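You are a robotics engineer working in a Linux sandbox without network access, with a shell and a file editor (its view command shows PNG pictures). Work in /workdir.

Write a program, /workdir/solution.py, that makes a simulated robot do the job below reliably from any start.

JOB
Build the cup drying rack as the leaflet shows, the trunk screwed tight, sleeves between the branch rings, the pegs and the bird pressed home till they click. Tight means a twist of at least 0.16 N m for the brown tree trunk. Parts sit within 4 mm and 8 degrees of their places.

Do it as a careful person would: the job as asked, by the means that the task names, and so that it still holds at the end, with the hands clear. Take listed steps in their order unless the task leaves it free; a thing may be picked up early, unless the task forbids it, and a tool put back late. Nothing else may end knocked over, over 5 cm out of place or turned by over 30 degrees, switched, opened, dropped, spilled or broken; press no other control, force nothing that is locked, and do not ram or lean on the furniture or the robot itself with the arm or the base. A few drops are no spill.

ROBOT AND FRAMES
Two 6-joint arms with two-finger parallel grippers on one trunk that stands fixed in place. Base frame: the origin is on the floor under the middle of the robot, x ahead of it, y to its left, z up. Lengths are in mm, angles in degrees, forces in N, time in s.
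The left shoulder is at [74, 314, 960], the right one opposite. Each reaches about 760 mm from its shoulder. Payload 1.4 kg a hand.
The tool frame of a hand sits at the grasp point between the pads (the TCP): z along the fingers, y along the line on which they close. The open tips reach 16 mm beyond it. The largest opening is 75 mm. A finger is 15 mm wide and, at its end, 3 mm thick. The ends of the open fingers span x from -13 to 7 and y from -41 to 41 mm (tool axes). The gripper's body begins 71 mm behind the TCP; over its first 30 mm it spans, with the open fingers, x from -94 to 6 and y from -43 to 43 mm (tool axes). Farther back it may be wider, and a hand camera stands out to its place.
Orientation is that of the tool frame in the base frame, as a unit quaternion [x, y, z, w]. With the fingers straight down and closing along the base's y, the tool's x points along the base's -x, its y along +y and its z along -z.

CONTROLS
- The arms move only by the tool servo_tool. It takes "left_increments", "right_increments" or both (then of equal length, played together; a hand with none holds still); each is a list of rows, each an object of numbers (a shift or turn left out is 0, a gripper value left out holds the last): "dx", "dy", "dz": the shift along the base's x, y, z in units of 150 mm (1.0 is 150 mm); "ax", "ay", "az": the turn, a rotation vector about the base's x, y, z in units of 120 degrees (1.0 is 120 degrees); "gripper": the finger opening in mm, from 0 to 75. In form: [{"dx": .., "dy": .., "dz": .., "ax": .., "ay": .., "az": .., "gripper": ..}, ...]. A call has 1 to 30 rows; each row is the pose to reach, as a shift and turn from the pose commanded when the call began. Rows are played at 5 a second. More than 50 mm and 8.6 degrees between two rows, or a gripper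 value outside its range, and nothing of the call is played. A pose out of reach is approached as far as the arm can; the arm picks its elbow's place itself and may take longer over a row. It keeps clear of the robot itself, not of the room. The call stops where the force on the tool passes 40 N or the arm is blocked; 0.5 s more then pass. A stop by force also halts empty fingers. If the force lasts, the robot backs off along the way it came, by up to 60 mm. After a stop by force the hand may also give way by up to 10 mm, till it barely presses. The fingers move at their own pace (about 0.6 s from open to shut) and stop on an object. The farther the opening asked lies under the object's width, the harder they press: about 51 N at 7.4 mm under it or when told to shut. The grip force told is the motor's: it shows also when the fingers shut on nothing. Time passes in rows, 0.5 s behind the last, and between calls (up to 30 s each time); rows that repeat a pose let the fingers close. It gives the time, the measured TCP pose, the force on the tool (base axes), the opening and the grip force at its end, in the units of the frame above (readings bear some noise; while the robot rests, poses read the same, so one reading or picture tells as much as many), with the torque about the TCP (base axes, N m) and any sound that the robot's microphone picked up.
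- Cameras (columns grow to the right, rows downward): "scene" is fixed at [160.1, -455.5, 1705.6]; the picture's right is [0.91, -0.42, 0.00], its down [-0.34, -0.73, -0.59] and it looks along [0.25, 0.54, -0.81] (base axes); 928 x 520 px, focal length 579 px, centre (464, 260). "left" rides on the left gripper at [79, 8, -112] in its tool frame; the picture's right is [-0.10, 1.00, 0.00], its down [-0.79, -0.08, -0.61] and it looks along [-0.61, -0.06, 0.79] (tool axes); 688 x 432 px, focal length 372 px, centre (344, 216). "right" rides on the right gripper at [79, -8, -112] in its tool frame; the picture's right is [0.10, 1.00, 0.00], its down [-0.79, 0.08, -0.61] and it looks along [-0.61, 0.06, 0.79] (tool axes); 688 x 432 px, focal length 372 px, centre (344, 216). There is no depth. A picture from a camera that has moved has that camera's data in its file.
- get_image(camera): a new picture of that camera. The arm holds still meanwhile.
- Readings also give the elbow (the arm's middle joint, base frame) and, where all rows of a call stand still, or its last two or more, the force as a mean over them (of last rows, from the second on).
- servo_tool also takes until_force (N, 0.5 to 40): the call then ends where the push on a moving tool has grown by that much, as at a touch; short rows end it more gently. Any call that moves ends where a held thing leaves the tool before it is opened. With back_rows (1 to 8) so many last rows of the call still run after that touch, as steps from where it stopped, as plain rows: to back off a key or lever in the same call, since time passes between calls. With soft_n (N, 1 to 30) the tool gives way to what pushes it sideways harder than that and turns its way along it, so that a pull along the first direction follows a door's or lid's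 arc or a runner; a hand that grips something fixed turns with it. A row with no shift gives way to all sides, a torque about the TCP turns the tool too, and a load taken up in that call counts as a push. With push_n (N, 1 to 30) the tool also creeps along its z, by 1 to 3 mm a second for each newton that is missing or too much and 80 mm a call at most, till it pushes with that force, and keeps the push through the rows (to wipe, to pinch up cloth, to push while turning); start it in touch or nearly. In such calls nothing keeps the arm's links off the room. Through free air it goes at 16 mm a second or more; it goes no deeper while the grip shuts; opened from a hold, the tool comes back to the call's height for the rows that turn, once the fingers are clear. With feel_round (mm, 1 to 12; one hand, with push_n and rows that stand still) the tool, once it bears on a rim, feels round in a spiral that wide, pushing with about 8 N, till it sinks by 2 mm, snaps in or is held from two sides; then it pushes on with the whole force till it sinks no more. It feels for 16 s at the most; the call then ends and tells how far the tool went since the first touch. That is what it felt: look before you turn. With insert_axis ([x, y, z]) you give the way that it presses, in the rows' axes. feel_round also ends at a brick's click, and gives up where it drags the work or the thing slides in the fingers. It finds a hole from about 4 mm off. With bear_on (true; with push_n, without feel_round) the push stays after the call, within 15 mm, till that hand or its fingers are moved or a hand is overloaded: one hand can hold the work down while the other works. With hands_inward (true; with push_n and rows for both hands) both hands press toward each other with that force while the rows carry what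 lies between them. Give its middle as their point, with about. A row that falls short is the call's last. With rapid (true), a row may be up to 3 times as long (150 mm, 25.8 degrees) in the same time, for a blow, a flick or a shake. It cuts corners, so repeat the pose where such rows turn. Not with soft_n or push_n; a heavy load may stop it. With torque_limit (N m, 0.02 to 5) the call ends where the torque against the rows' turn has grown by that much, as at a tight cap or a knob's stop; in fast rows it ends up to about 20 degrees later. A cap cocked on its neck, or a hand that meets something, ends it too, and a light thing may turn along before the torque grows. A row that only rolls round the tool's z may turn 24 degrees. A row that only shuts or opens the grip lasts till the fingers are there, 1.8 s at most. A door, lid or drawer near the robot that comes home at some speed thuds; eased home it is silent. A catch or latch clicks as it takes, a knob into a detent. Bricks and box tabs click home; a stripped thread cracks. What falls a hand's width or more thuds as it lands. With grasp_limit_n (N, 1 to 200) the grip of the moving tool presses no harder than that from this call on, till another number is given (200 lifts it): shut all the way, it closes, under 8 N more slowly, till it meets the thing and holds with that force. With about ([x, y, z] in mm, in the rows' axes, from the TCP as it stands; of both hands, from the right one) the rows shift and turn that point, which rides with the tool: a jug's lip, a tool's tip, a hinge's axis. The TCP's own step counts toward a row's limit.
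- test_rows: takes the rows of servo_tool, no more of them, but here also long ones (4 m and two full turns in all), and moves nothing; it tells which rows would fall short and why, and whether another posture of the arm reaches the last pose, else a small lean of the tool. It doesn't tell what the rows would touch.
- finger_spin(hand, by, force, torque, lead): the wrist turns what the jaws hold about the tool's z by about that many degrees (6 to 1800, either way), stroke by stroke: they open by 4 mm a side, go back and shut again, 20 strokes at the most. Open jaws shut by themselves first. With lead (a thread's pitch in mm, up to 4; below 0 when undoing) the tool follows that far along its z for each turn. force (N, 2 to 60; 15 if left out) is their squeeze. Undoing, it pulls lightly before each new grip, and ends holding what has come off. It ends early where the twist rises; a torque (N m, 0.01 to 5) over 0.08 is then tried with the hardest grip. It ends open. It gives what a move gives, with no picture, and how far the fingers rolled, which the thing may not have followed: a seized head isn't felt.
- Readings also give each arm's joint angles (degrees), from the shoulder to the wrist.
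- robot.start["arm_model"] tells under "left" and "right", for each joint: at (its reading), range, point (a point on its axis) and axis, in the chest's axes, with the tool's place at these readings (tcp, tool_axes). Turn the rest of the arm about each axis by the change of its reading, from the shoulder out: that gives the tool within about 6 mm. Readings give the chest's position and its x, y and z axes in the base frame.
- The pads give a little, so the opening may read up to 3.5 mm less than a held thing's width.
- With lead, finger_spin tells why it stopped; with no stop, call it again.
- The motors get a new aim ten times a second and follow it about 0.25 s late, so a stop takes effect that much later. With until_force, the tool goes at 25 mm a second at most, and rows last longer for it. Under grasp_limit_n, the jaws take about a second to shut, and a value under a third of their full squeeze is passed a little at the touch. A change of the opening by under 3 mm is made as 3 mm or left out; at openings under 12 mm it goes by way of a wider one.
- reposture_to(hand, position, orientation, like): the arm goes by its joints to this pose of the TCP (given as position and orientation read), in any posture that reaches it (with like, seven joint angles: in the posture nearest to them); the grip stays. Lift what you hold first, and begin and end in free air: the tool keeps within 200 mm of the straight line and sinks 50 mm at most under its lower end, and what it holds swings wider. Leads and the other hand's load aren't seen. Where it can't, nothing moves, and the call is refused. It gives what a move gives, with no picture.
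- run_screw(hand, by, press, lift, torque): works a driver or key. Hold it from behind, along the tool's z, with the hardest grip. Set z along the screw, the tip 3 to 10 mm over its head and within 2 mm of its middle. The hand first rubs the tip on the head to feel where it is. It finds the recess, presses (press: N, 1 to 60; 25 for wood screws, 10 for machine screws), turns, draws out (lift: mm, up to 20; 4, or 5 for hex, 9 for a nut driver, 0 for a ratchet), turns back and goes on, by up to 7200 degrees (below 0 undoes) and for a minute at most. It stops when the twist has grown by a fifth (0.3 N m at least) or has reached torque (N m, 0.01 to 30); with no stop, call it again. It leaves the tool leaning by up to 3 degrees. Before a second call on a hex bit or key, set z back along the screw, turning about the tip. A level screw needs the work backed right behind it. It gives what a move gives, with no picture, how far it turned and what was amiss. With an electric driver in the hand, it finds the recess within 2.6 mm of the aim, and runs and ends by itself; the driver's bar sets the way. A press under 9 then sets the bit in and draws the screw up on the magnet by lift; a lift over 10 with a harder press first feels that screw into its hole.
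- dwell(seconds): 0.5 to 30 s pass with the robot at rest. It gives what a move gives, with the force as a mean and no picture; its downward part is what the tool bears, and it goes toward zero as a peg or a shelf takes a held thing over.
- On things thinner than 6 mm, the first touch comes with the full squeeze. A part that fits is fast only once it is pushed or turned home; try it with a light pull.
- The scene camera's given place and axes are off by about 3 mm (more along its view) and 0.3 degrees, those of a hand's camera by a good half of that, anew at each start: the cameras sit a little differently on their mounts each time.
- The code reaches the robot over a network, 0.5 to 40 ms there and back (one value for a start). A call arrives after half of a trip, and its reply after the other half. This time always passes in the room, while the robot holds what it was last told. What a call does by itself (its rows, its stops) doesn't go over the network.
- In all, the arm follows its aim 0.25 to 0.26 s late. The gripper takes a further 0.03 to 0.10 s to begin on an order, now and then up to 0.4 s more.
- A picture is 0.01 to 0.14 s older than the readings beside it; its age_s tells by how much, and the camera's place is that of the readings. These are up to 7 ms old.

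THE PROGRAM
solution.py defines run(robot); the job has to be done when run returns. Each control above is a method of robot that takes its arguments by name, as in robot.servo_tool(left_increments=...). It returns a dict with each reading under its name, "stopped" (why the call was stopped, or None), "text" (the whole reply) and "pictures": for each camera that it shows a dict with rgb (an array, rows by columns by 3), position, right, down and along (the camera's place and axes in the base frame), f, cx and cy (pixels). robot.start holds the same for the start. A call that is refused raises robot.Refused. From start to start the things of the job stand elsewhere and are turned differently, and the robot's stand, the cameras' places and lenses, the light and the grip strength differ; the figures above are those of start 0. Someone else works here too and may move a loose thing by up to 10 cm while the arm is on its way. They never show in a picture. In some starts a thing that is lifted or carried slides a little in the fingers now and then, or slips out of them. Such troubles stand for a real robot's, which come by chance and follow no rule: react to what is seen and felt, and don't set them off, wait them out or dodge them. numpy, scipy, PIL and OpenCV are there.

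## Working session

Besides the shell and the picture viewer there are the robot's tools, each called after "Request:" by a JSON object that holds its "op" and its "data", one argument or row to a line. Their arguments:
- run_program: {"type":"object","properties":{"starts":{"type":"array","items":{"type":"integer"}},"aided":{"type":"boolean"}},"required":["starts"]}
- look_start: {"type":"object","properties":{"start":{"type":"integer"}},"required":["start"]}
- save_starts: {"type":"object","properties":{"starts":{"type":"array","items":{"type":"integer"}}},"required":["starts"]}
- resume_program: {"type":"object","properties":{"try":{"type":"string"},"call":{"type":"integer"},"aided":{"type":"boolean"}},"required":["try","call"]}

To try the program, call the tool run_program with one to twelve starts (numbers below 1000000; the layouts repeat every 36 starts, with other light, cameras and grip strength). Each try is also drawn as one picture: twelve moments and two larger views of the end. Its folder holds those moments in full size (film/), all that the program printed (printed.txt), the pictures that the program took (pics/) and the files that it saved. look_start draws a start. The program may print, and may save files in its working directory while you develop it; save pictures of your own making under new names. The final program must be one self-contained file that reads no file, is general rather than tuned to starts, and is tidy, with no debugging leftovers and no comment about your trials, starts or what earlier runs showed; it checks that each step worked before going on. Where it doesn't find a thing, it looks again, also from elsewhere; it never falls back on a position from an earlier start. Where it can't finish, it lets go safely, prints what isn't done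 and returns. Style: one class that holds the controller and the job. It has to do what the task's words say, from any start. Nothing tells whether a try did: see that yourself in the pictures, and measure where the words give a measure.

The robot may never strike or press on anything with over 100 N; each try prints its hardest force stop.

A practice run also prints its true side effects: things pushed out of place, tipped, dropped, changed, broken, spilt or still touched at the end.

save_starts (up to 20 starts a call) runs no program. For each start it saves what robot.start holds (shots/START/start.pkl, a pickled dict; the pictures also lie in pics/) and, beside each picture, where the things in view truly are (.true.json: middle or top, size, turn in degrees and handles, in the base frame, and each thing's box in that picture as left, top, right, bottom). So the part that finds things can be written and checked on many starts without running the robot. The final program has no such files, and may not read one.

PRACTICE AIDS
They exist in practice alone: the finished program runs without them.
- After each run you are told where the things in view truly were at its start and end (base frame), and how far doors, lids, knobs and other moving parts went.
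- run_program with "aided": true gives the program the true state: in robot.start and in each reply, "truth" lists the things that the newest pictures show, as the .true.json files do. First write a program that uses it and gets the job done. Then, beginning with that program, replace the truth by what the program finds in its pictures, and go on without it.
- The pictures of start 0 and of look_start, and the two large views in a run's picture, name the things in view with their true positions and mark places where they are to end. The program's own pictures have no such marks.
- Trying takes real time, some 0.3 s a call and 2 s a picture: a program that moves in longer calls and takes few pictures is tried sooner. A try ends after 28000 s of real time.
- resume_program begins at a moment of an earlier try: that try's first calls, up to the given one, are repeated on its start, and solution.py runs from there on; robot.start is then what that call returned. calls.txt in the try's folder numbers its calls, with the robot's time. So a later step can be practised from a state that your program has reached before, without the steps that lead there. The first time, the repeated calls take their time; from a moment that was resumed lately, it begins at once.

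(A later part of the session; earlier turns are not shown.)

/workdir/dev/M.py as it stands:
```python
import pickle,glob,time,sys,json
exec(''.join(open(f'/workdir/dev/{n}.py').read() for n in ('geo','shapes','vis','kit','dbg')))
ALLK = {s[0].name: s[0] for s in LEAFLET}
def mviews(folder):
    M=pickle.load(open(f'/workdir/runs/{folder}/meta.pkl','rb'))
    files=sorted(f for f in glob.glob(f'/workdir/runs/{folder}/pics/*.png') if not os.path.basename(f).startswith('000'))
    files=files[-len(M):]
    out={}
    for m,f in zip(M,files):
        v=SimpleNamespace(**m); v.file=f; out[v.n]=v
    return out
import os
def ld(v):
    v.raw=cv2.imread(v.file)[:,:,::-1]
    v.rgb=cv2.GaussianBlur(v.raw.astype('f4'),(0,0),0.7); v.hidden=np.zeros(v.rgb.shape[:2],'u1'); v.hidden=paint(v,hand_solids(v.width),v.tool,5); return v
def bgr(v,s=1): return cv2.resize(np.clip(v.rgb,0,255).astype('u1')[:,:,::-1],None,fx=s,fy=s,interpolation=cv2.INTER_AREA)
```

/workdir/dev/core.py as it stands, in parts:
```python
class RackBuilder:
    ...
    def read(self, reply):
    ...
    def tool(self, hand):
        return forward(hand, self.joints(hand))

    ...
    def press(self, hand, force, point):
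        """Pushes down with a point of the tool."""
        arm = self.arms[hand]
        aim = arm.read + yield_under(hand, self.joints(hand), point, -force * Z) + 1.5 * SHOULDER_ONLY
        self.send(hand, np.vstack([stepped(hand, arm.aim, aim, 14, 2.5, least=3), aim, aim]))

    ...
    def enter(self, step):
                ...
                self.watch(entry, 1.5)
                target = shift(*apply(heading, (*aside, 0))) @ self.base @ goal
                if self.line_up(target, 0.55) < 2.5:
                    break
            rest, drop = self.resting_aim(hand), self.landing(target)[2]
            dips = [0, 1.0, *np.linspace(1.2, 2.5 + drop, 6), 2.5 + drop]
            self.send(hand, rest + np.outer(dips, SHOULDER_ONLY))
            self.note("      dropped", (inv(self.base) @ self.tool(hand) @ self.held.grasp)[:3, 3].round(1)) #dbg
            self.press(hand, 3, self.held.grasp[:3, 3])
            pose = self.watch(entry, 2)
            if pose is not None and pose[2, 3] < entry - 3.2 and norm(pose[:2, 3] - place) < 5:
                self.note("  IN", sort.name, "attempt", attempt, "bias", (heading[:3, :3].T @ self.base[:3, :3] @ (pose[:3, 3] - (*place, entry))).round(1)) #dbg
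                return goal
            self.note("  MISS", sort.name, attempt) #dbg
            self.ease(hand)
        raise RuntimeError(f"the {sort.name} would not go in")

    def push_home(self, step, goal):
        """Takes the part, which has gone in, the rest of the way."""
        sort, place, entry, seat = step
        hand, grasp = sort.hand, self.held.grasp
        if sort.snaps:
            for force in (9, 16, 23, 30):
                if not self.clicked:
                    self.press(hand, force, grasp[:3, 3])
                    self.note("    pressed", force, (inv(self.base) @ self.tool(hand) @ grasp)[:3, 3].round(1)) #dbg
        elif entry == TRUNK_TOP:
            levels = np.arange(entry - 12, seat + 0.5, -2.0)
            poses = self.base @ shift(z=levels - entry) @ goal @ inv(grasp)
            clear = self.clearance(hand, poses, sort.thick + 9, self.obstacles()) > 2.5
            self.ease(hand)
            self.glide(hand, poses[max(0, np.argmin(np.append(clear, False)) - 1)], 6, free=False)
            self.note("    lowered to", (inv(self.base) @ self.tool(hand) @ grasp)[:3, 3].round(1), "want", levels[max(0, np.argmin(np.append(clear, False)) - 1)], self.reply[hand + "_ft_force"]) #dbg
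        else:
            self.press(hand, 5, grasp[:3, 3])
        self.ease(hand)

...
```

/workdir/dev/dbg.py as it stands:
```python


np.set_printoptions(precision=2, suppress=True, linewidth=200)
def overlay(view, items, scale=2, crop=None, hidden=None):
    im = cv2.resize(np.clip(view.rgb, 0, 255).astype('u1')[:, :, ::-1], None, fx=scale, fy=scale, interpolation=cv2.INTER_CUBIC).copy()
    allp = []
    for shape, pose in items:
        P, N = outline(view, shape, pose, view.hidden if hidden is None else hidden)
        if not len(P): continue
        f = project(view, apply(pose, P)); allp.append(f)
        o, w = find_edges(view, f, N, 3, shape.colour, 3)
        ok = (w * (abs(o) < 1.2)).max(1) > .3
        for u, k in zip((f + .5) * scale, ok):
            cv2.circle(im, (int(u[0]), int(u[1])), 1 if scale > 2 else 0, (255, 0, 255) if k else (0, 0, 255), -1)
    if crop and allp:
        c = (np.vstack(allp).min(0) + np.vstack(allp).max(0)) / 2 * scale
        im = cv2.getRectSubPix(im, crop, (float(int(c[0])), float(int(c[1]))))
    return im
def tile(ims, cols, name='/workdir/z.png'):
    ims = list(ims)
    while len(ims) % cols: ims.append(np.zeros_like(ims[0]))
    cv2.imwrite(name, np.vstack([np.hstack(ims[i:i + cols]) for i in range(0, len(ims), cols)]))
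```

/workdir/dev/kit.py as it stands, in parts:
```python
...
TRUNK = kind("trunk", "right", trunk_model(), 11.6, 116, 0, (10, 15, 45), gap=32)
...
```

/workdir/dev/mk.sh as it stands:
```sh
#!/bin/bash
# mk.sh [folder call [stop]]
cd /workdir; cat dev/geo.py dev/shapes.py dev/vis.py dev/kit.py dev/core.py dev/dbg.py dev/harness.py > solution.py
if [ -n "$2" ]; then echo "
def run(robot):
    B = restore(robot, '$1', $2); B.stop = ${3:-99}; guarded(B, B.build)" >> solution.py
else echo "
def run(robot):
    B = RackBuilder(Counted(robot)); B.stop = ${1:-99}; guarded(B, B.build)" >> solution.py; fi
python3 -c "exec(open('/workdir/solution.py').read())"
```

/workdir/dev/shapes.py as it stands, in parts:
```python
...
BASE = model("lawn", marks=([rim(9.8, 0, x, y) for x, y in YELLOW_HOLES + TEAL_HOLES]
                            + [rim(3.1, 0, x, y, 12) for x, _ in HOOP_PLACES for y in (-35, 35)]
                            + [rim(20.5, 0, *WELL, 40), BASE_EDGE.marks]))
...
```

View /workdir/z.png

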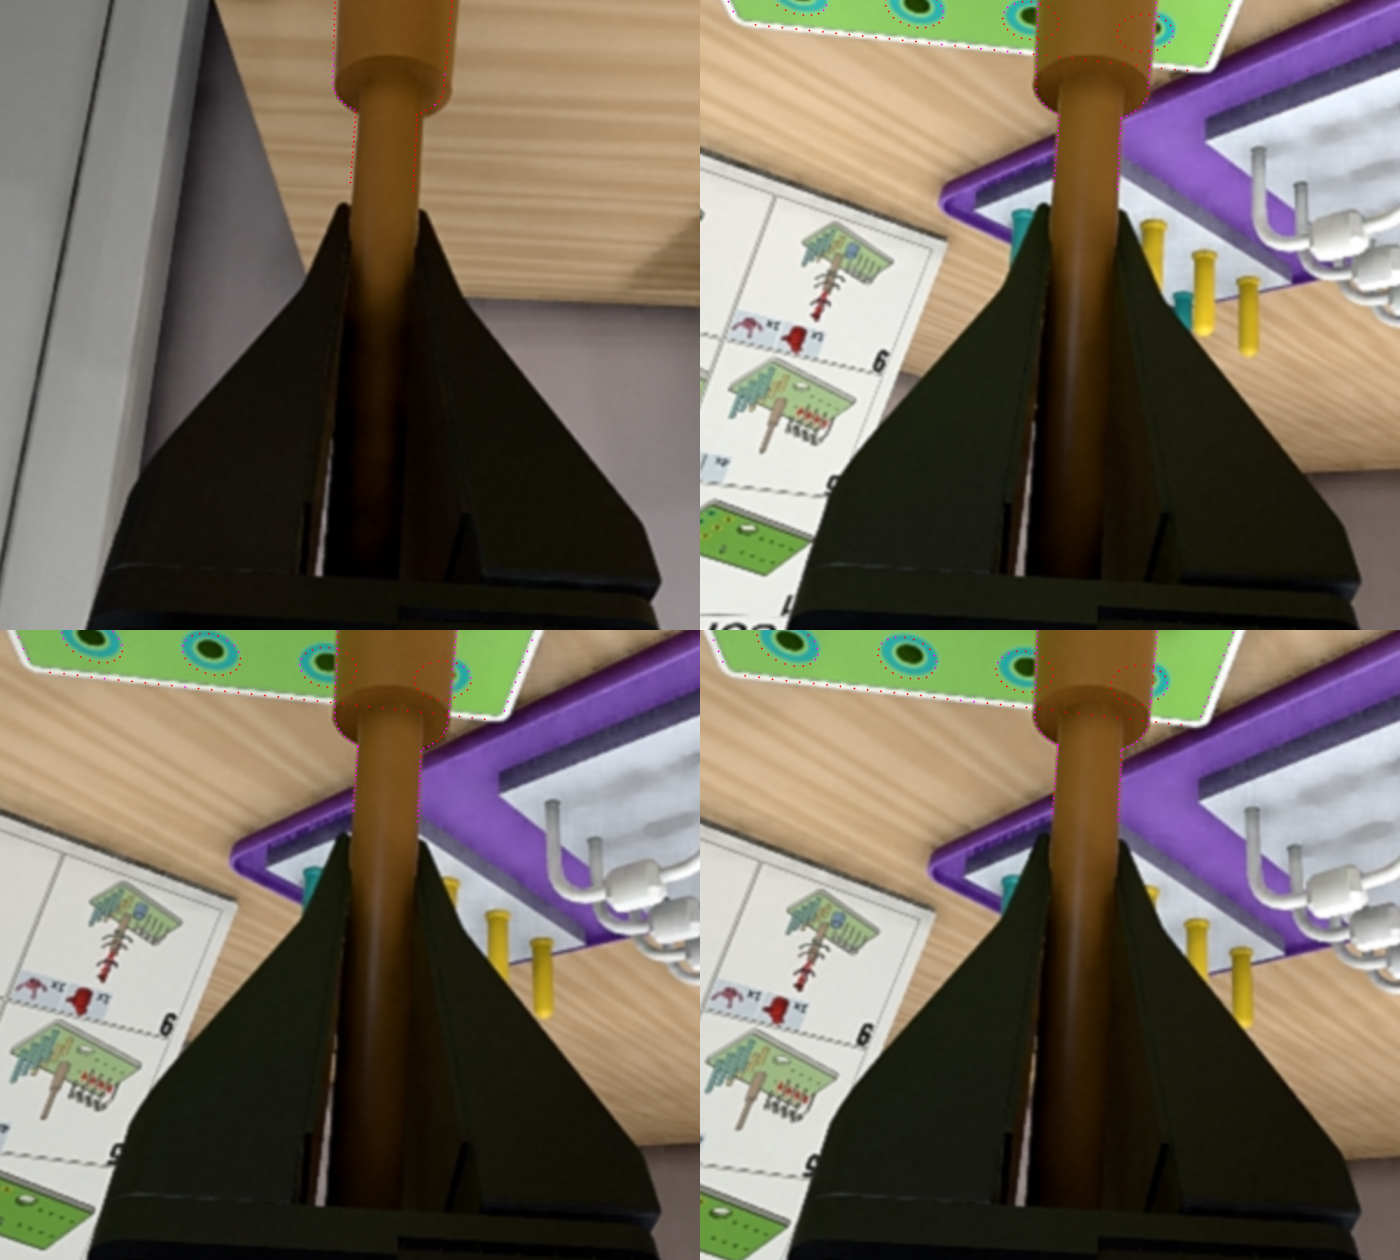

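```bash
cd /workdir; python3 - <<'EOF'
exec(open('/workdir/dev/M.py').read())
V=mviews('025_start11')
ims=[]
for n in (60,63,72,113,122,133):
    v=ld(V[n]); ims.append(overlay(v,[(TRUNK.shape,v.tool@v.grasp),(BASE,v.base)],4,None)[0:600,1150:1650])
tile(ims,3)
EOF
```

```text
(no output)
```

View /workdir/z.png

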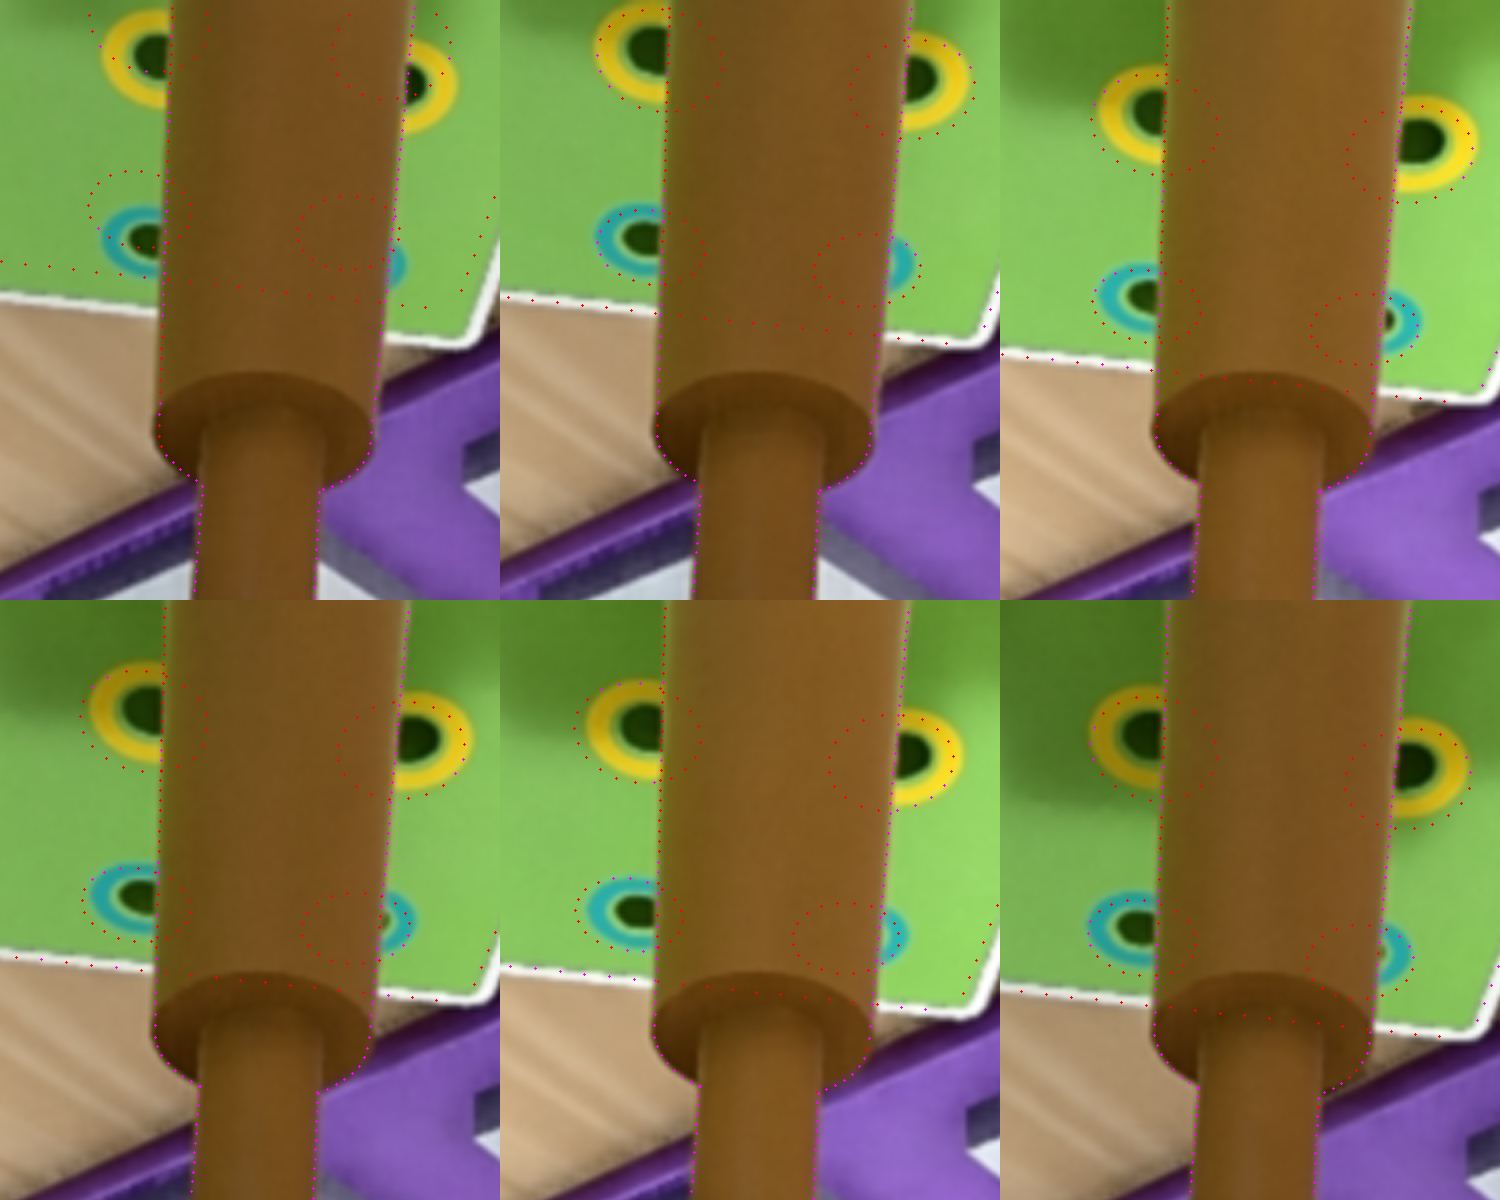

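```bash
cd /workdir; grep -n "take\|enter\| at \|IN\|dropped" runs/025_start16/log.txt | cut -c1-200| head; grep "take" runs/025_start11/log.txt; python3 - <<'EOF'
exec(open('/workdir/dev/M.py').read())
ims=[]
V=mviews('025_start11')
for n in (63,72):
    v=ld(V[n]); ims.append(overlay(v,[(TRUNK.shape,v.tool@v.grasp)],1,None))
V=mviews('025_start16')
ns=[n for n,v in V.items() if v.kind]
for n in ns[-2:]:
    v=ld(V[n]); ims.append(overlay(v,[(TRUNK.shape,v.tool@v.grasp)],1,None))
tile(ims,2)
EOF
```

```text
14:  39 CHECKPOINT surveyed t=83
22:  54 CHECKPOINT step 0 t=110
23:  54 take trunk [ 503. -473.  749.] worth 11.0 tilt 15 [-21.  45.  67.  53.  -0.  -1.]
27:  62   enter margin 13.4 [37. 28. 87. 49.  1.  2.]
28:  64     at [ 9.9 41.7 42.4] lean 0.9 held 0.67/93 wide 0.70/96 by [ 0.   0.1 -0.   0.1  0.1 -0. ] sw 0.0 base 1.00/207 by [ 1.7 -2.9  1.4 -0.2 -0.1 -0.6]
29:  67     at [16.4 36.2 24.4] lean 0.1 held 0.71/97 wide 0.69/95 by [-0.  -0.  -0.   0.1  0.1 -0.1] sw -0.1 base 1.00/213 by [-1.7 -0.5 -1.4  0.   0.2 -0.2]
31:  72       dropped [13.  37.3 12.9]
32:  74     at [13.6 35.8  8. ] lean 1.5 held 0.62/85 wide 0.62/85 by [-0.  -0.2  0.2 -0.1 -0.1 -0.1] sw 0.4 base 1.00/219 by [-0.2  2.  -0.6  0.2  0.   0.1]
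33:  74   IN trunk attempt 0 bias [ 0.4  0.2 -8. ]
49: 125 CHECKPOINT end t=265
  49 take trunk [ 650. -331.  749.] worth 9.9 tilt 35 [-3. 55. 54. 36.  1.  2.]
```

View /workdir/z.png

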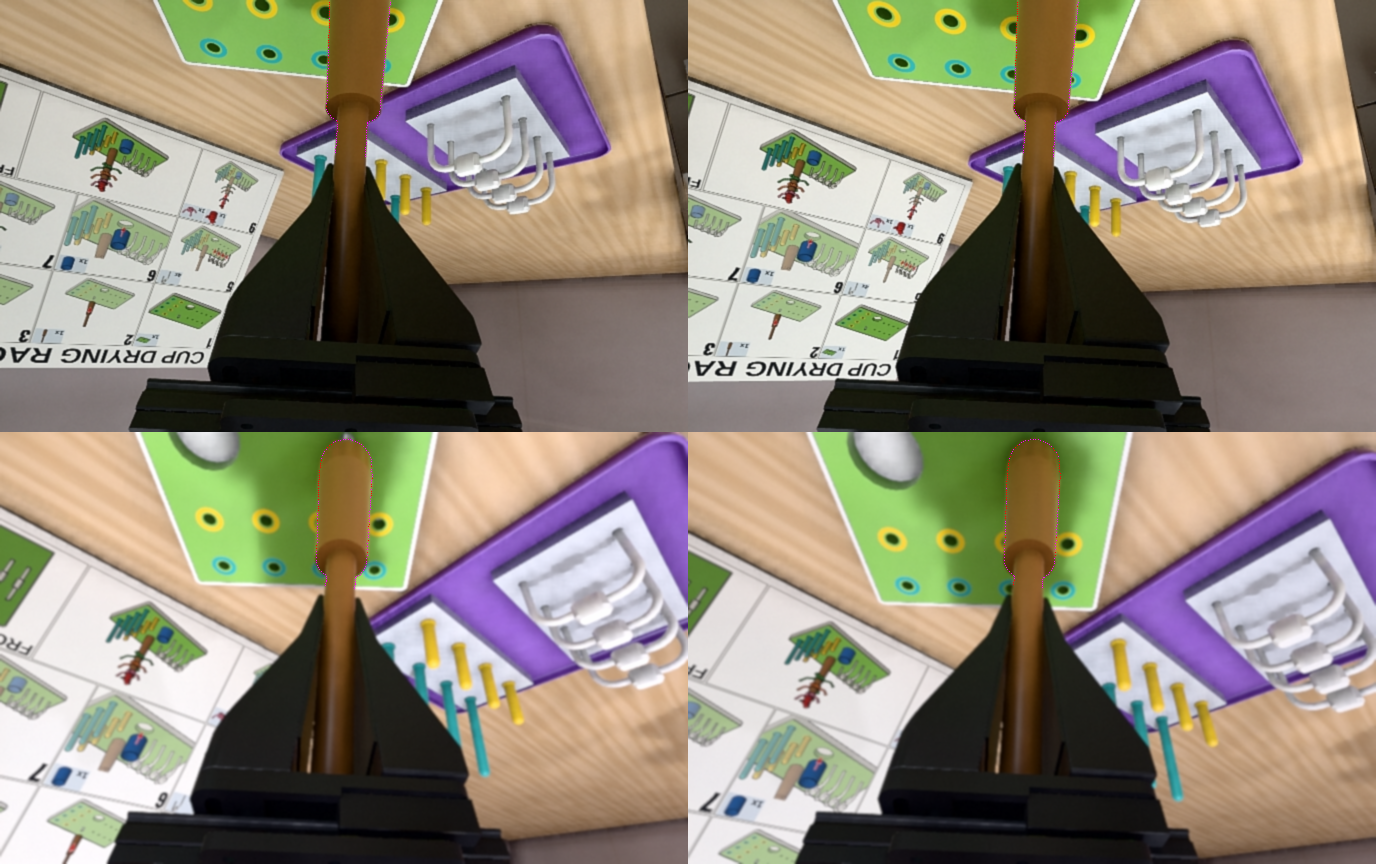

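```bash
cd /workdir; grep -l "feel_round" dev/*.py runs/*/solution.py | head -30; grep -h "feel_round" dev/e*.py dev/x1.py dev/a*.py | cut -c1-250; for d in $(grep -l "feel_round" runs/*/solution.py | xargs -n1 dirname); do echo == $d; grep -i "felt\|feel\|sank\|sunk" $d/printed.txt | head -5 | cut -c1-300; done
```

```text
dev/e8.py
runs/011_start4/solution.py
    B.send(h,[arm.aim]*5,push_n=20,feel_round=4,insert_axis=list(map(float,z))); G=B.both(h,S,G,spread(1,1,(0,0,47)),tag='felt')
== runs/011_start4
  both felt share 0.89 0.98 slid [-0.32  0.05  0.35 -0.09 -0.26  0.07] sd [0.42 0.18 0.47] in base [74.77 57.33 -0.36] lean 2.8 F [0.5, 0.0, 10.4] w 10.5
```

```bash
cd /workdir; dev/mk.sh 025_start16 125
```

```text
(no output)
```

Request:
{"op": "resume_program", "data": {
  "try": "025_start16",
  "call": 125
}}

```text
start 16: the program ran to its end; ended at 598 s after 170 calls; force stops 0; side effects: dryer short is still touched; picture: runs/026_start16/film.png
truly, at the start (base frame, mm): green rack base middle [416.0, -79.0, 763.0], turned -146.0 degrees; white plate hoop middle [351.0, 257.0, 784.0], turned -90.0 degrees; white plate hoop middle [350.0, 217.0, 784.0], turned -90.0 degrees; white plate hoop middle [350.0, 177.0, 784.0], turned -90.0 degrees; white plate hoop middle [350.0, 137.0, 784.0], turned -90.0 degrees; blue spoon holder middle [319.0, -300.0, 775.0], turned 90.0 degrees; large green branch ring middle [528.0, -326.0, 762.0], turned 171.0 degrees; brown trunk sleeve middle [366.0, -405.0, 759.0], turned 90.0 degrees; medium orange branch ring middle [412.0, -310.0, 762.0], turned 90.0 degrees; brown trunk sleeve middle [366.0, -460.0, 759.0], turned 90.0 degrees; small pink branch ring middle [436.0, -430.0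, 762.0], turned 90.0 degrees; short yellow peg middle [471.0, 272.0, 780.0], turned 90.0 degrees; short yellow peg middle [470.0, 222.0, 780.0], turned 90.0 degrees; short yellow peg middle [470.0, 172.0, 780.0], turned 90.0 degrees; short yellow peg middle [470.0, 122.0, 780.0], turned 90.0 degrees; tall teal peg middle [521.0, 272.0, 803.0], turned 90.0 degrees
truly, at the end (base frame, mm): green rack base middle [406.0, -79.0, 763.0], turned 35.0 degrees; white plate hoop middle [351.0, 258.0, 784.0], turned -90.0 degrees; white plate hoop middle [351.0, 218.0, 784.0], turned -90.0 degrees; white plate hoop middle [351.0, 178.0, 784.0], turned -90.0 degrees; white plate hoop middle [351.0, 138.0, 784.0], turned -90.0 degrees; blue spoon holder middle [319.0, -300.0, 775.0], turned 90.0 degrees; large green branch ring middle [528.0, -326.0, 762.0], turned 171.0 degrees; brown trunk sleeve middle [366.0, -405.0, 759.0], turned 90.0 degrees; medium orange branch ring middle [412.0, -310.0, 762.0], turned 90.0 degrees; brown trunk sleeve middle [366.0, -460.0, 759.0], turned 90.0 degrees; small pink branch ring middle [436.0, -430.0, 762.0], turned 90.0 degrees; short yellow peg middle [480.0, -59.0, 796.0], turned 53.0 degrees; short yellow peg middle [471.0, 223.0, 780.0], turned 90.0 degrees; short yellow peg middle [471.0, 173.0, 780.0], turned 90.0 degrees; short yellow peg middle [498.0, -88.0, 784.0], turned 71.0 degrees; tall teal peg middle [521.0, 273.0, 803.0], turned 90.0 degrees
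CRASH 295 RuntimeError('the yellow peg would not go in')
seated 2 calls 295 real 397
```

```bash
cd /workdir; cut -c1-175 runs/026_start16/log.txt | head -75
```

```text
 125 CHECKPOINT step 1 t=194
 125 take yellow peg [462. 113. 749.] worth 10.6 tilt 30 [-25.  33. 109.   8.   0.   0.]
 128   seen 0.96/99 [ 5.5 -3.3  0.6  0.5 -0.1 -0. ]
 131   grip 10.6 off [ 2.4  0.3  0.9  0.2  0.4 -0.1] moved [-0.3 -0.2  0.3]
 134   lifted held 0.88/57 wide 0.96/65 SLID by [-1.3  0.1  0.6 -1.2 -1.3  0.1] sw -0.3
 134   enter margin 7.6 [-44.  66.  43.  43.  -1.  -1.]
 136     at [ 70.6 -55.5  26.2] lean 0.5 held 0.92/61 wide 0.91/59 by [-0.1 -0.   0.1  0.1 -0.  -0.1] sw -0.3 base 0.99/130 by [-0.1 -4.7  2.9 -0.5  0.2 -0.2]
 139     at [ 70.4 -56.2   0.9] lean 0.6 held 0.82/54 wide 0.82/55 by [ 0.1  0.  -0.  -0.  -0.  -0. ] sw 0.1 base 0.96/155 by [ 0.7  0.3 -0.3 -0.   0.  -0.2]
 147       lined up in 8 [-1.5 -0.4 -0.2] from 4.1
 148     at [ 70.7 -60.8   1.4] lean 0.4 held 0.94/62 wide 0.97/64 by [ 0.   0.1 -0.   0.1  0.1 -0. ] sw -0.1 base 0.91/146 by [ 0.8 -0.9  0.8 -0.2 -0.1  0.4]
 152       lined up in 4 [ 0.2 -0.   0.2] from 0.6
 153       dropped [ 69.4 -58.1  -1.9]
 155     at [ 69.9 -59.2  -4.3] lean 0.2 held 0.72/48 wide 0.76/53 by [ 0.1  0.  -0.1  0.  -0.  -0. ] sw 0.2 base 0.92/147 by [-0.6  1.7 -1.   0.2  0.  -0.2]
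 155   IN yellow peg attempt 0 bias [ 0.8 -0.1 -4.3]
 156     pressed 9 [ 70.  -58.   -7.9]
 157 NEWS heard: snap
 157     pressed 16 [ 69.2 -55.3 -14.2]
 162   CHECK yellow peg 0.89/94 [-0.5  0.1  0.7] lean 0.9 yaw -0.1 click True base 0.83/113 by [ 2.2 -3.   0.9 -0.2 -0.1  0.4]
 162 CHECKPOINT step 2 t=242
 162 take yellow peg [471. 265. 749.] worth 10.8 tilt 25 [ -5.  30. 112.  13.   0.   0.]
 164   seen 0.99/97 [ 1.6 -3.3 -0.   0.5 -0.1  0. ]
 167   grip 10.6 off [ 1.3  0.9 -0.8  0.1 -0.2 -0.1] moved [-0.2 -1.6  0. ]
 170   lifted held 0.95/60 wide 0.97/62 by [-0.1 -0.5 -0.1 -0.7 -0.2  0.2] sw 0.3
 170   enter margin 12.1 [-42.  57.  59.  38.  -0.  -0.]
 172     at [ 68.4 -23.   21.9] lean 0.5 held 0.95/61 wide 0.94/60 by [-0.   0.1  0.1  0.2 -0.3 -0. ] sw 0.2 base 0.96/157 by [-2.2  2.2  1.4 -0.4 -0.2 -0.1]
 175     at [ 68.  -20.3   3.7] lean 0.1 held 0.92/59 wide 0.92/61 by [-0.1 -0.1  0.   0.1 -0.  -0. ] sw 0.4 base 0.93/157 by [ 2.1 -0.9  1.  -0.2 -0.2  0.3]
 178       lined up in 3 [ 0.1 -0.5  0. ] from 2.6
 179     at [ 72.  -21.2   4. ] lean 0.6 held 0.89/57 wide 0.89/58 by [-0.1  0.   0.1 -0.  -0.  -0. ] sw 0.4 base 0.95/163 by [-1.4  0.6 -0.2  0.   0.1 -0.1]
 180       lined up in 1 [0.1 0.2 0.2] from 1.6
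 181       dropped [ 69.9 -20.1   1. ]
 183     at [ 69.8 -19.4  -0.3] lean 0.3 held 0.86/56 wide 0.86/56 by [-0.   0.   0.1  0.  -0.2 -0. ] sw 0.3 base 0.96/167 by [-0.2  0.8 -0.9  0.1  0.1 -0. ]
 183   MISS yellow peg 0
 187     at [ 69.6 -18.2   5.7] lean 0.2 held 0.91/58 wide 0.92/60 by [-0.   0.  -0.   0.  -0.  -0.1] sw 0.4 base 0.93/161 by [ 0.7 -1.9  1.  -0.2 -0.   0.2]
 195       lined up in 8 [ 0.9 -0.2 -0.1] from 3.9
 196     at [ 70.3 -22.3   6.1] lean 0.6 held 0.89/57 wide 0.87/58 by [-0.1  0.1  0.1  0.  -0.1 -0. ] sw 0.4 base 0.94/159 by [-0.4  1.1 -0.2  0.   0.  -0.1]
 196       lined up in 0 [ 0.1  0.2 -0.2] from 0.3
 197       dropped [ 70.  -19.2  -1. ]
 199     at [ 69.8 -19.4  -0.4] lean 0.1 held 0.89/57 wide 0.89/58 by [-0.1  0.   0.1  0.  -0.2 -0. ] sw 0.4 base 0.96/166 by [ 0.1  0.6 -0.9  0.1 -0.  -0. ]
 199   MISS yellow peg 1
 203     at [ 70.1 -17.8   5.4] lean 0.4 held 0.94/60 wide 0.94/61 by [-0.1 -0.  -0.   0.   0.1 -0.1] sw 0.4 base 0.97/168 by [-0.3 -0.6 -0.  -0.   0.  -0. ]
 207       lined up in 4 [-0.4  0.1 -0. ] from 3.0
 208     at [ 70.  -20.    3.1] lean 0.4 held 0.94/60 wide 0.92/59 by [-0.   0.1 -0.   0.   0.  -0. ] sw 0.4 base 0.93/157 by [ 0.3 -0.7  0.7 -0.1 -0.   0.1]
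 208       lined up in 0 [-0.   0.   0.1] from 0.0
 209       dropped [ 69.7 -18.7  -0.4]
 211     at [ 69.7 -19.1  -0.1] lean 0.3 held 0.88/58 wide 0.91/59 by [-0.   0.   0.1  0.  -0.1 -0. ] sw 0.3 base 0.95/168 by [ 0.   1.5 -0.8  0.2 -0.  -0.2]
 211   MISS yellow peg 2
 215     at [ 71.7 -21.4   8.9] lean 0.4 held 0.86/57 wide 0.91/59 by [-0.   0.   0.  -0.  -0.1 -0. ] sw 0.5 base 0.93/155 by [-0.9 -2.3  0.9 -0.2 -0.1  0.1]
 218       lined up in 3 [0.3 0.  0. ] from 2.9
 219     at [ 70.  -24.9   7.8] lean 1.3 held 0.82/54 wide 0.83/53 by [-0.1  0.   0.1  0.  -0.1 -0. ] sw 0.4 base 0.94/150 by [ 0.8  1.1  0.1 -0.   0.   0. ]
 220       lined up in 1 [-0.1  0.1 -0.1] from 1.4
 221       dropped [ 69.6 -18.9  -0.9]
 223     at [ 69.8 -19.2  -0.4] lean 0.6 held 0.85/56 wide 0.88/56 by [-0.1 -0.   0.   0.  -0.1 -0.1] sw 0.4 base 0.97/167 by [-0.1  1.1 -1.   0.2  0.1 -0.2]
 223   MISS yellow peg 3
 227     at [ 70.3 -16.8   1.8] lean 0.2 held 0.82/53 wide 0.81/55 by [-0.1 -0.   0.  -0.   0.  -0.1] sw 0.4 base 0.92/157 by [ 0.2 -1.9  1.3 -0.2 -0.1  0.1]
 230       lined up in 3 [-0.4  0.3 -0.1] from 1.7
 231       dropped [ 69.4 -18.   -1.1]
 233     at [ 69.8 -19.4  -0.2] lean 0.6 held 0.92/60 wide 0.89/56 by [-0.   0.   0.1  0.  -0.1 -0. ] sw 0.3 base 0.95/169 by [-0.3  1.7 -1.4  0.2  0.1  0. ]
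 233   MISS yellow peg 4
 237     at [ 71.4 -17.1   4.8] lean 0.4 held 0.91/59 wide 0.91/60 by [-0.1  0.  -0.   0.   0.1 -0. ] sw 0.4 base 0.96/166 by [-0.5 -0.6 -0.1  0.  -0.1 -0.2]
 239       lined up in 2 [-0.3 -0.4 -0.2] from 7.0
 240     at [ 71.2 -24.2   6.6] lean 1.3 held 0.87/59 wide 0.88/56 by [-0.1  0.1  0.1  0.1 -0.   0. ] sw 0.4 base 0.93/145 by [ 0.6 -0.8  0.8 -0.1  0.1  0.3]
 240       lined up in 0 [ 0.3 -0.3  0.1] from 0.4
 241       dropped [ 70.6 -22.3   0.7]
 243     at [ 70.5 -22.9   1.6] lean 0.9 held 0.93/62 wide 0.96/65 by [-0.1 -0.   0.   0.   0.1 -0. ] sw 0.4 base 0.98/161 by [ 0.2  1.2 -0.9  0.1 -0.  -0.2]
 243   MISS yellow peg 5
 247     at [ 72.  -18.3   6.6] lean 0.2 held 0.94/63 wide 0.91/60 by [-0.1 -0.   0.   0.   0.1 -0. ] sw 0.4 base 0.94/167 by [-1.9 -0.8  0.1 -0.  -0.  -0.2]
 250       lined up in 3 [ 0.3 -0.3  0.2] from 5.1
 251     at [ 67.6 -22.8   7.7] lean 1.6 held 0.91/62 wide 0.91/60 by [-0.   0.1  0.1  0.  -0.  -0. ] sw 0.3 base 0.89/143 by [ 1.8 -0.5  0.9 -0.2  0.1  0.3]
 252       lined up in 1 [ 0.2  0.2 -0. ] from 1.8
 253       dropped [ 68.6 -20.7   0.8]
 255     at [ 68.8 -21.7   1.6] lean 1.1 held 0.94/64 wide 0.94/64 by [-0.  -0.   0.   0.   0.1  0. ] sw 0.4 base 0.96/163 by [ 0.   1.6 -0.9  0.2 -0.  -0.2]
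 255   MISS yellow peg 6
 259     at [ 72.7 -18.8   6.3] lean 0.3 held 0.93/63 wide 0.93/62 by [-0.1 -0.   0.   0.   0.  -0. ] sw 0.3 base 0.95/165 by [-1.1 -0.9  0.2 -0.  -0.  -0.1]
 263       lined up in 4 [-0.3 -0.4 -0.1] from 3.2
 264     at [ 70.8 -22.2   7.1] lean 1.2 held 0.81/55 wide 0.86/56 by [ 0.   0.   0.1  0.  -0.1 -0. ] sw 0.3 base 0.94/150 by [ 1.6 -0.3  0.6 -0.1 -0.   0.3]
```

```bash
cd /workdir; python3 - <<'EOF'
import re
s=open('dev/core.py').read()
s=s.replace("""            self.press(hand, 3, self.held.grasp[:3, 3])
            pose""","""            self.press(hand, 3, self.held.grasp[:3, 3])
            if sort.snaps:
                self.press(hand, 8, self.held.grasp[:3, 3])
            pose""")
s=s.replace("for force in (9, 16, 23, 30):","for force in (14, 20, 26, 32):")
open('dev/core.py','w').write(s)
EOF
dev/mk.sh 026_start16 162
```

```text
(no output)
```

Request:
{"op": "resume_program", "data": {
  "try": "026_start16",
  "call": 162
}}

```text
start 16: the program ran to its end; ended at 594 s after 108 calls; force stops 0; side effects: dryer tall is still touched; picture: runs/027_start16/film.png
truly, at the start (base frame, mm): green rack base middle [416.0, -79.0, 763.0], turned -146.0 degrees; white plate hoop middle [351.0, 257.0, 784.0], turned -90.0 degrees; white plate hoop middle [350.0, 217.0, 784.0], turned -90.0 degrees; white plate hoop middle [350.0, 177.0, 784.0], turned -90.0 degrees; white plate hoop middle [350.0, 137.0, 784.0], turned -90.0 degrees; blue spoon holder middle [319.0, -300.0, 775.0], turned 90.0 degrees; large green branch ring middle [528.0, -326.0, 762.0], turned 171.0 degrees; brown trunk sleeve middle [366.0, -405.0, 759.0], turned 90.0 degrees; medium orange branch ring middle [412.0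, -310.0, 762.0], turned 90.0 degrees; brown trunk sleeve middle [366.0, -460.0, 759.0], turned 90.0 degrees; small pink branch ring middle [436.0, -430.0, 762.0], turned 90.0 degrees; short yellow peg middle [471.0, 272.0, 780.0], turned 90.0 degrees; short yellow peg middle [470.0, 222.0, 780.0], turned 90.0 degrees; short yellow peg middle [470.0, 172.0, 780.0], turned 90.0 degrees; short yellow peg middle [470.0, 122.0, 780.0], turned 90.0 degrees; tall teal peg middle [521.0, 272.0, 803.0], turned 90.0 degrees
truly, at the end (base frame, mm): green rack base middle [406.0, -79.0, 763.0], turned 35.0 degrees; white plate hoop middle [351.0, 259.0, 784.0], turned -90.0 degrees; white plate hoop middle [351.0, 219.0, 784.0], turned -90.0 degrees; white plate hoop middle [351.0, 179.0, 784.0], turned -90.0 degrees; white plate hoop middle [351.0, 139.0, 784.0], turned -90.0 degrees; blue spoon holder middle [319.0, -300.0, 775.0], turned 90.0 degrees; large green branch ring middle [528.0, -326.0, 762.0], turned 171.0 degrees; brown trunk sleeve middle [366.0, -405.0, 759.0], turned 90.0 degrees; medium orange branch ring middle [412.0, -310.0, 762.0], turned 90.0 degrees; brown trunk sleeve middle [366.0, -460.0, 759.0], turned 90.0 degrees; small pink branch ring middle [436.0, -430.0, 762.0], turned 90.0 degrees; short yellow peg middle [475.0, -55.0, 784.0], turned 50.0 degrees; short yellow peg middle [452.0, -22.0, 785.0], turned 30.0 degrees; short yellow peg middle [498.0, -88.0, 784.0], turned 71.0 degrees; tall teal peg middle [532.0, -61.0, 842.0], turned 53.0 degrees; tall teal peg middle [521.0, 224.0, 803.0], turned 90.0 degrees
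CRASH 270 RuntimeError('the base was not where it had been')
seated 5 calls 270 real 185
```

```bash
cd /workdir; cut -c1-175 runs/027_start16/log.txt | grep -v "lined up" | head -75
```

```text
 162 CHECKPOINT step 2 t=38
 162 take yellow peg [471. 265. 749.] worth 10.8 tilt 25 [ -5.  30. 112.  13.   0.   0.]
 164   seen 0.99/95 [ 1.5 -3.2  0.1  0.5 -0.   0. ]
 167   grip 10.6 off [ 1.   2.1 -1.1 -0.   0.3 -0.3] moved [ 1.2 -1.6  1. ]
 170   lifted held 0.92/56 wide 0.95/59 by [ 0.1 -0.3  1.2 -0.5 -0.6  0.1] sw 0.2
 170   enter margin 13.6 [-42.  58.  57.  40.  -0.  -1.]
 172     at [ 68.6 -23.5  21.3] lean 0.2 held 0.92/56 wide 0.94/58 by [ 0.   0.   0.1  0.2 -0.2 -0.1] sw 0.2 base 0.94/154 by [-2.3  2.   1.2 -0.4 -0.2 -0. ]
 175     at [ 68.2 -20.    4.9] lean 0.1 held 0.92/59 wide 0.94/58 by [-0.2 -0.   0.1  0.  -0.1 -0. ] sw 0.4 base 0.92/159 by [ 0.5 -1.4  1.3 -0.2 -0.1  0.1]
 178     at [ 69.9 -23.    5.2] lean 0.6 held 0.86/54 wide 0.87/55 by [-0.1 -0.   0.1 -0.  -0.1 -0. ] sw 0.4 base 0.96/156 by [ 0.3  1.2 -0.3  0.   0.1  0.1]
 182       dropped [ 70.1 -17.6   0.5]
 185     at [ 69.8 -19.   -4.2] lean 0.2 held 0.74/45 wide 0.69/44 by [-0.   0.1  0.   0.  -0.1  0. ] sw 0.3 base 0.95/166 by [-0.1  2.1 -1.8  0.3  0.  -0.2]
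 185   IN yellow peg attempt 0 bias [ 1.  -0.1 -4.2]
 186     pressed 14 [ 69.5 -17.9  -7.7]
 187 NEWS heard: snap
 187     pressed 20 [ 68.9 -14.5 -14.4]
 192   CHECK yellow peg 0.83/84 [-0.5  0.1  1. ] lean 0.2 yaw 0.2 click True base 0.79/117 by [ 1.9 -3.8  1.3 -0.3  0.   0.4]
 192 CHECKPOINT step 3 t=77
 192 take yellow peg [468. 213. 749.] worth 10.5 tilt 25 [-12.  31. 110.  14.  -1.  -2.]
 194   seen 1.00/98 [ 3.1  1.4  0.   0.5 -0.   0. ]
 197   grip 10.6 off [-1.1 -0.6 -1.6 -0.1 -0.3 -0.1] moved [ 0.1 -0.   0.3]
 200   lifted held 1.00/68 wide 1.00/70 by [ 0.5  0.3  0.2  0.3 -0.8 -0.1] sw 0.1
 200   enter margin 10.1 [-39.  49.  72.  37.  13.  30.]
 202     at [75.3 17.1 28.1] lean 0.6 held 0.93/63 wide 0.88/61 by [-0.1 -0.1  0.2 -0.1 -0.4 -0. ] sw 0.3 base 0.96/242 by [-5.1  2.9  0.9 -0.1 -0.1 -0.7]
 205     at [72.5 23.8  5.7] lean 0.7 held 0.87/58 wide 0.84/57 by [-0.2 -0.1  0.1 -0.   0.  -0. ] sw 0.3 base 1.00/259 by [-0.6  0.  -0.2  0.  -0.2  0.1]
 212     at [68.6 17.4  7.9] lean 3.1 held 0.80/56 wide 0.94/64 SLID by [-1.   0.2  1.  -0.  -0.8 -0.1] sw -0.1 base 1.00/258 by [ 2.2  0.1  1.  -0.1  0.1  0.3]
 219       dropped [70.  21.5 -1. ]
 222     at [70.3 21.1 -4. ] lean 2.3 held 0.74/50 wide 0.77/57 by [-0.  0.  0. -0. -0.  0.] sw 0.1 base 1.00/263 by [-0.1  1.7 -2.2  0.2 -0.2 -0. ]
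 222   IN yellow peg attempt 0 bias [ 1.1 -0.1 -4. ]
 223     pressed 14 [70.4 22.1 -7.3]
 224 NEWS heard: snap
 224     pressed 20 [ 70.2  24.5 -12.6]
 229   CHECK yellow peg 0.86/88 [-0.4  0.2  0.3] lean 0.8 yaw 0.0 click True base 0.98/241 by [ 0.8 -2.3  2.7 -0.3  0.2 -0.1]
 229 CHECKPOINT step 4 t=126
 229 take yellow peg [465. 164. 749.] worth 10.8 tilt 25 [-19.  33. 107.  15.  -2.  -3.]
 231   seen 0.99/98 [ 5.4 -0.2  0.   0.4 -0.1 -0. ]
 234   grip 10.6 off [-2.9 -0.  -1.5  0.2 -0.6 -0.2] moved [ 0.1 -0.   0.2]
 237   lifted held 0.99/72 wide 0.99/71 by [ 0.1 -0.7 -0.3 -1.  -0.1  0.2] sw 0.1
 237   enter margin 10.1 [-40.  39.  92.  24.   0.   2.]
 239     at [69.8 62.4 24.9] lean 0.3 held 0.92/67 wide 0.94/68 by [ 0.  -0.2 -0.1 -0.  -0.1  0. ] sw 0.4 base 1.00/241 by [-1.   0.7  1.  -0.3 -0.1 -0.2]
 242     at [69.3 62.3  5.9] lean 0.5 held 0.90/66 wide 0.93/67 by [-0.   0.   0.   0.  -0.1 -0. ] sw 0.5 base 1.00/237 by [-0.2  0.2 -0.5  0.1 -0.   0.1]
 250     at [70.8 57.2  7.8] lean 0.7 held 0.97/73 wide 0.96/67 by [ 0.1  0.1  0.   0.  -0.2  0. ] sw 0.5 base 0.99/224 by [ 0.7  0.1  0.8 -0.1  0.   0.1]
 251       dropped [70.7 60.6 -1.6]
 254     at [69.8 60.1 -3.6] lean 0.4 held 0.77/56 wide 0.79/56 by [-0.1  0.1  0.1  0.  -0.1 -0. ] sw 0.5 base 0.99/220 by [ 1.3  1.9 -1.7  0.3 -0.1  0.1]
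 254   IN yellow peg attempt 0 bias [ 0.1  0.2 -3.6]
 255     pressed 14 [69.6 61.7 -8.3]
 256 NEWS heard: snap
 256     pressed 20 [ 68.6  63.4 -13.4]
 260   CHECK yellow peg 0.91/91 [-0.2 -0.   0.6] lean 0.4 yaw -0.2 click True base 0.97/207 by [ 0.6 -2.8  2.1 -0.3 -0.   0.1]
 260 CHECKPOINT step 5 t=170
 260 take teal peg [519. 258. 749.] worth 10.2 tilt 35 [ -5.  29. 108.   9.  -0.  -0.]
 262   seen 0.92/124 [ 5.1  4.8  0.1  0.5  0.1 -0. ]
 265   grip 10.2 off [-3.3  0.  -0.7 -0.1 -0.4 -0. ] moved [0.1 0.1 0.1]
 268   lifted held 0.93/132 wide 0.98/141 by [-0.8 -1.4  0.  -0.9  0.3  0.1] sw -0.4
 268   enter margin 10.1 [-39.  59.  50.  35.   1.   3.]
 270     at [110.3 -58.3  27.2] lean 0.1 held 0.92/132 wide 0.94/134 by [ 0.1  0.   0.1  0.  -0.2 -0. ] sw -0.5 base 0.00/0 by [-0. -0.  0.  0.  0. -0.]
 270 CRASH Traceback (most recent call last):
  File "solution.py", line 1375, in guarded
    try: f()
         ~^^
  File "solution.py", line 1315, in build
    self.install(LEAFLET[len(self.seated)])
    ~~~~~~~~~~~~^^^^^^^^^^^^^^^^^^^^^^^^^^^
  File "solution.py", line 1288, in install
    goal = self.enter(step)
  File "solution.py", line 1176, in enter
    raise RuntimeError("the base was not where it had been")
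RuntimeError: the base was not where it had been
```

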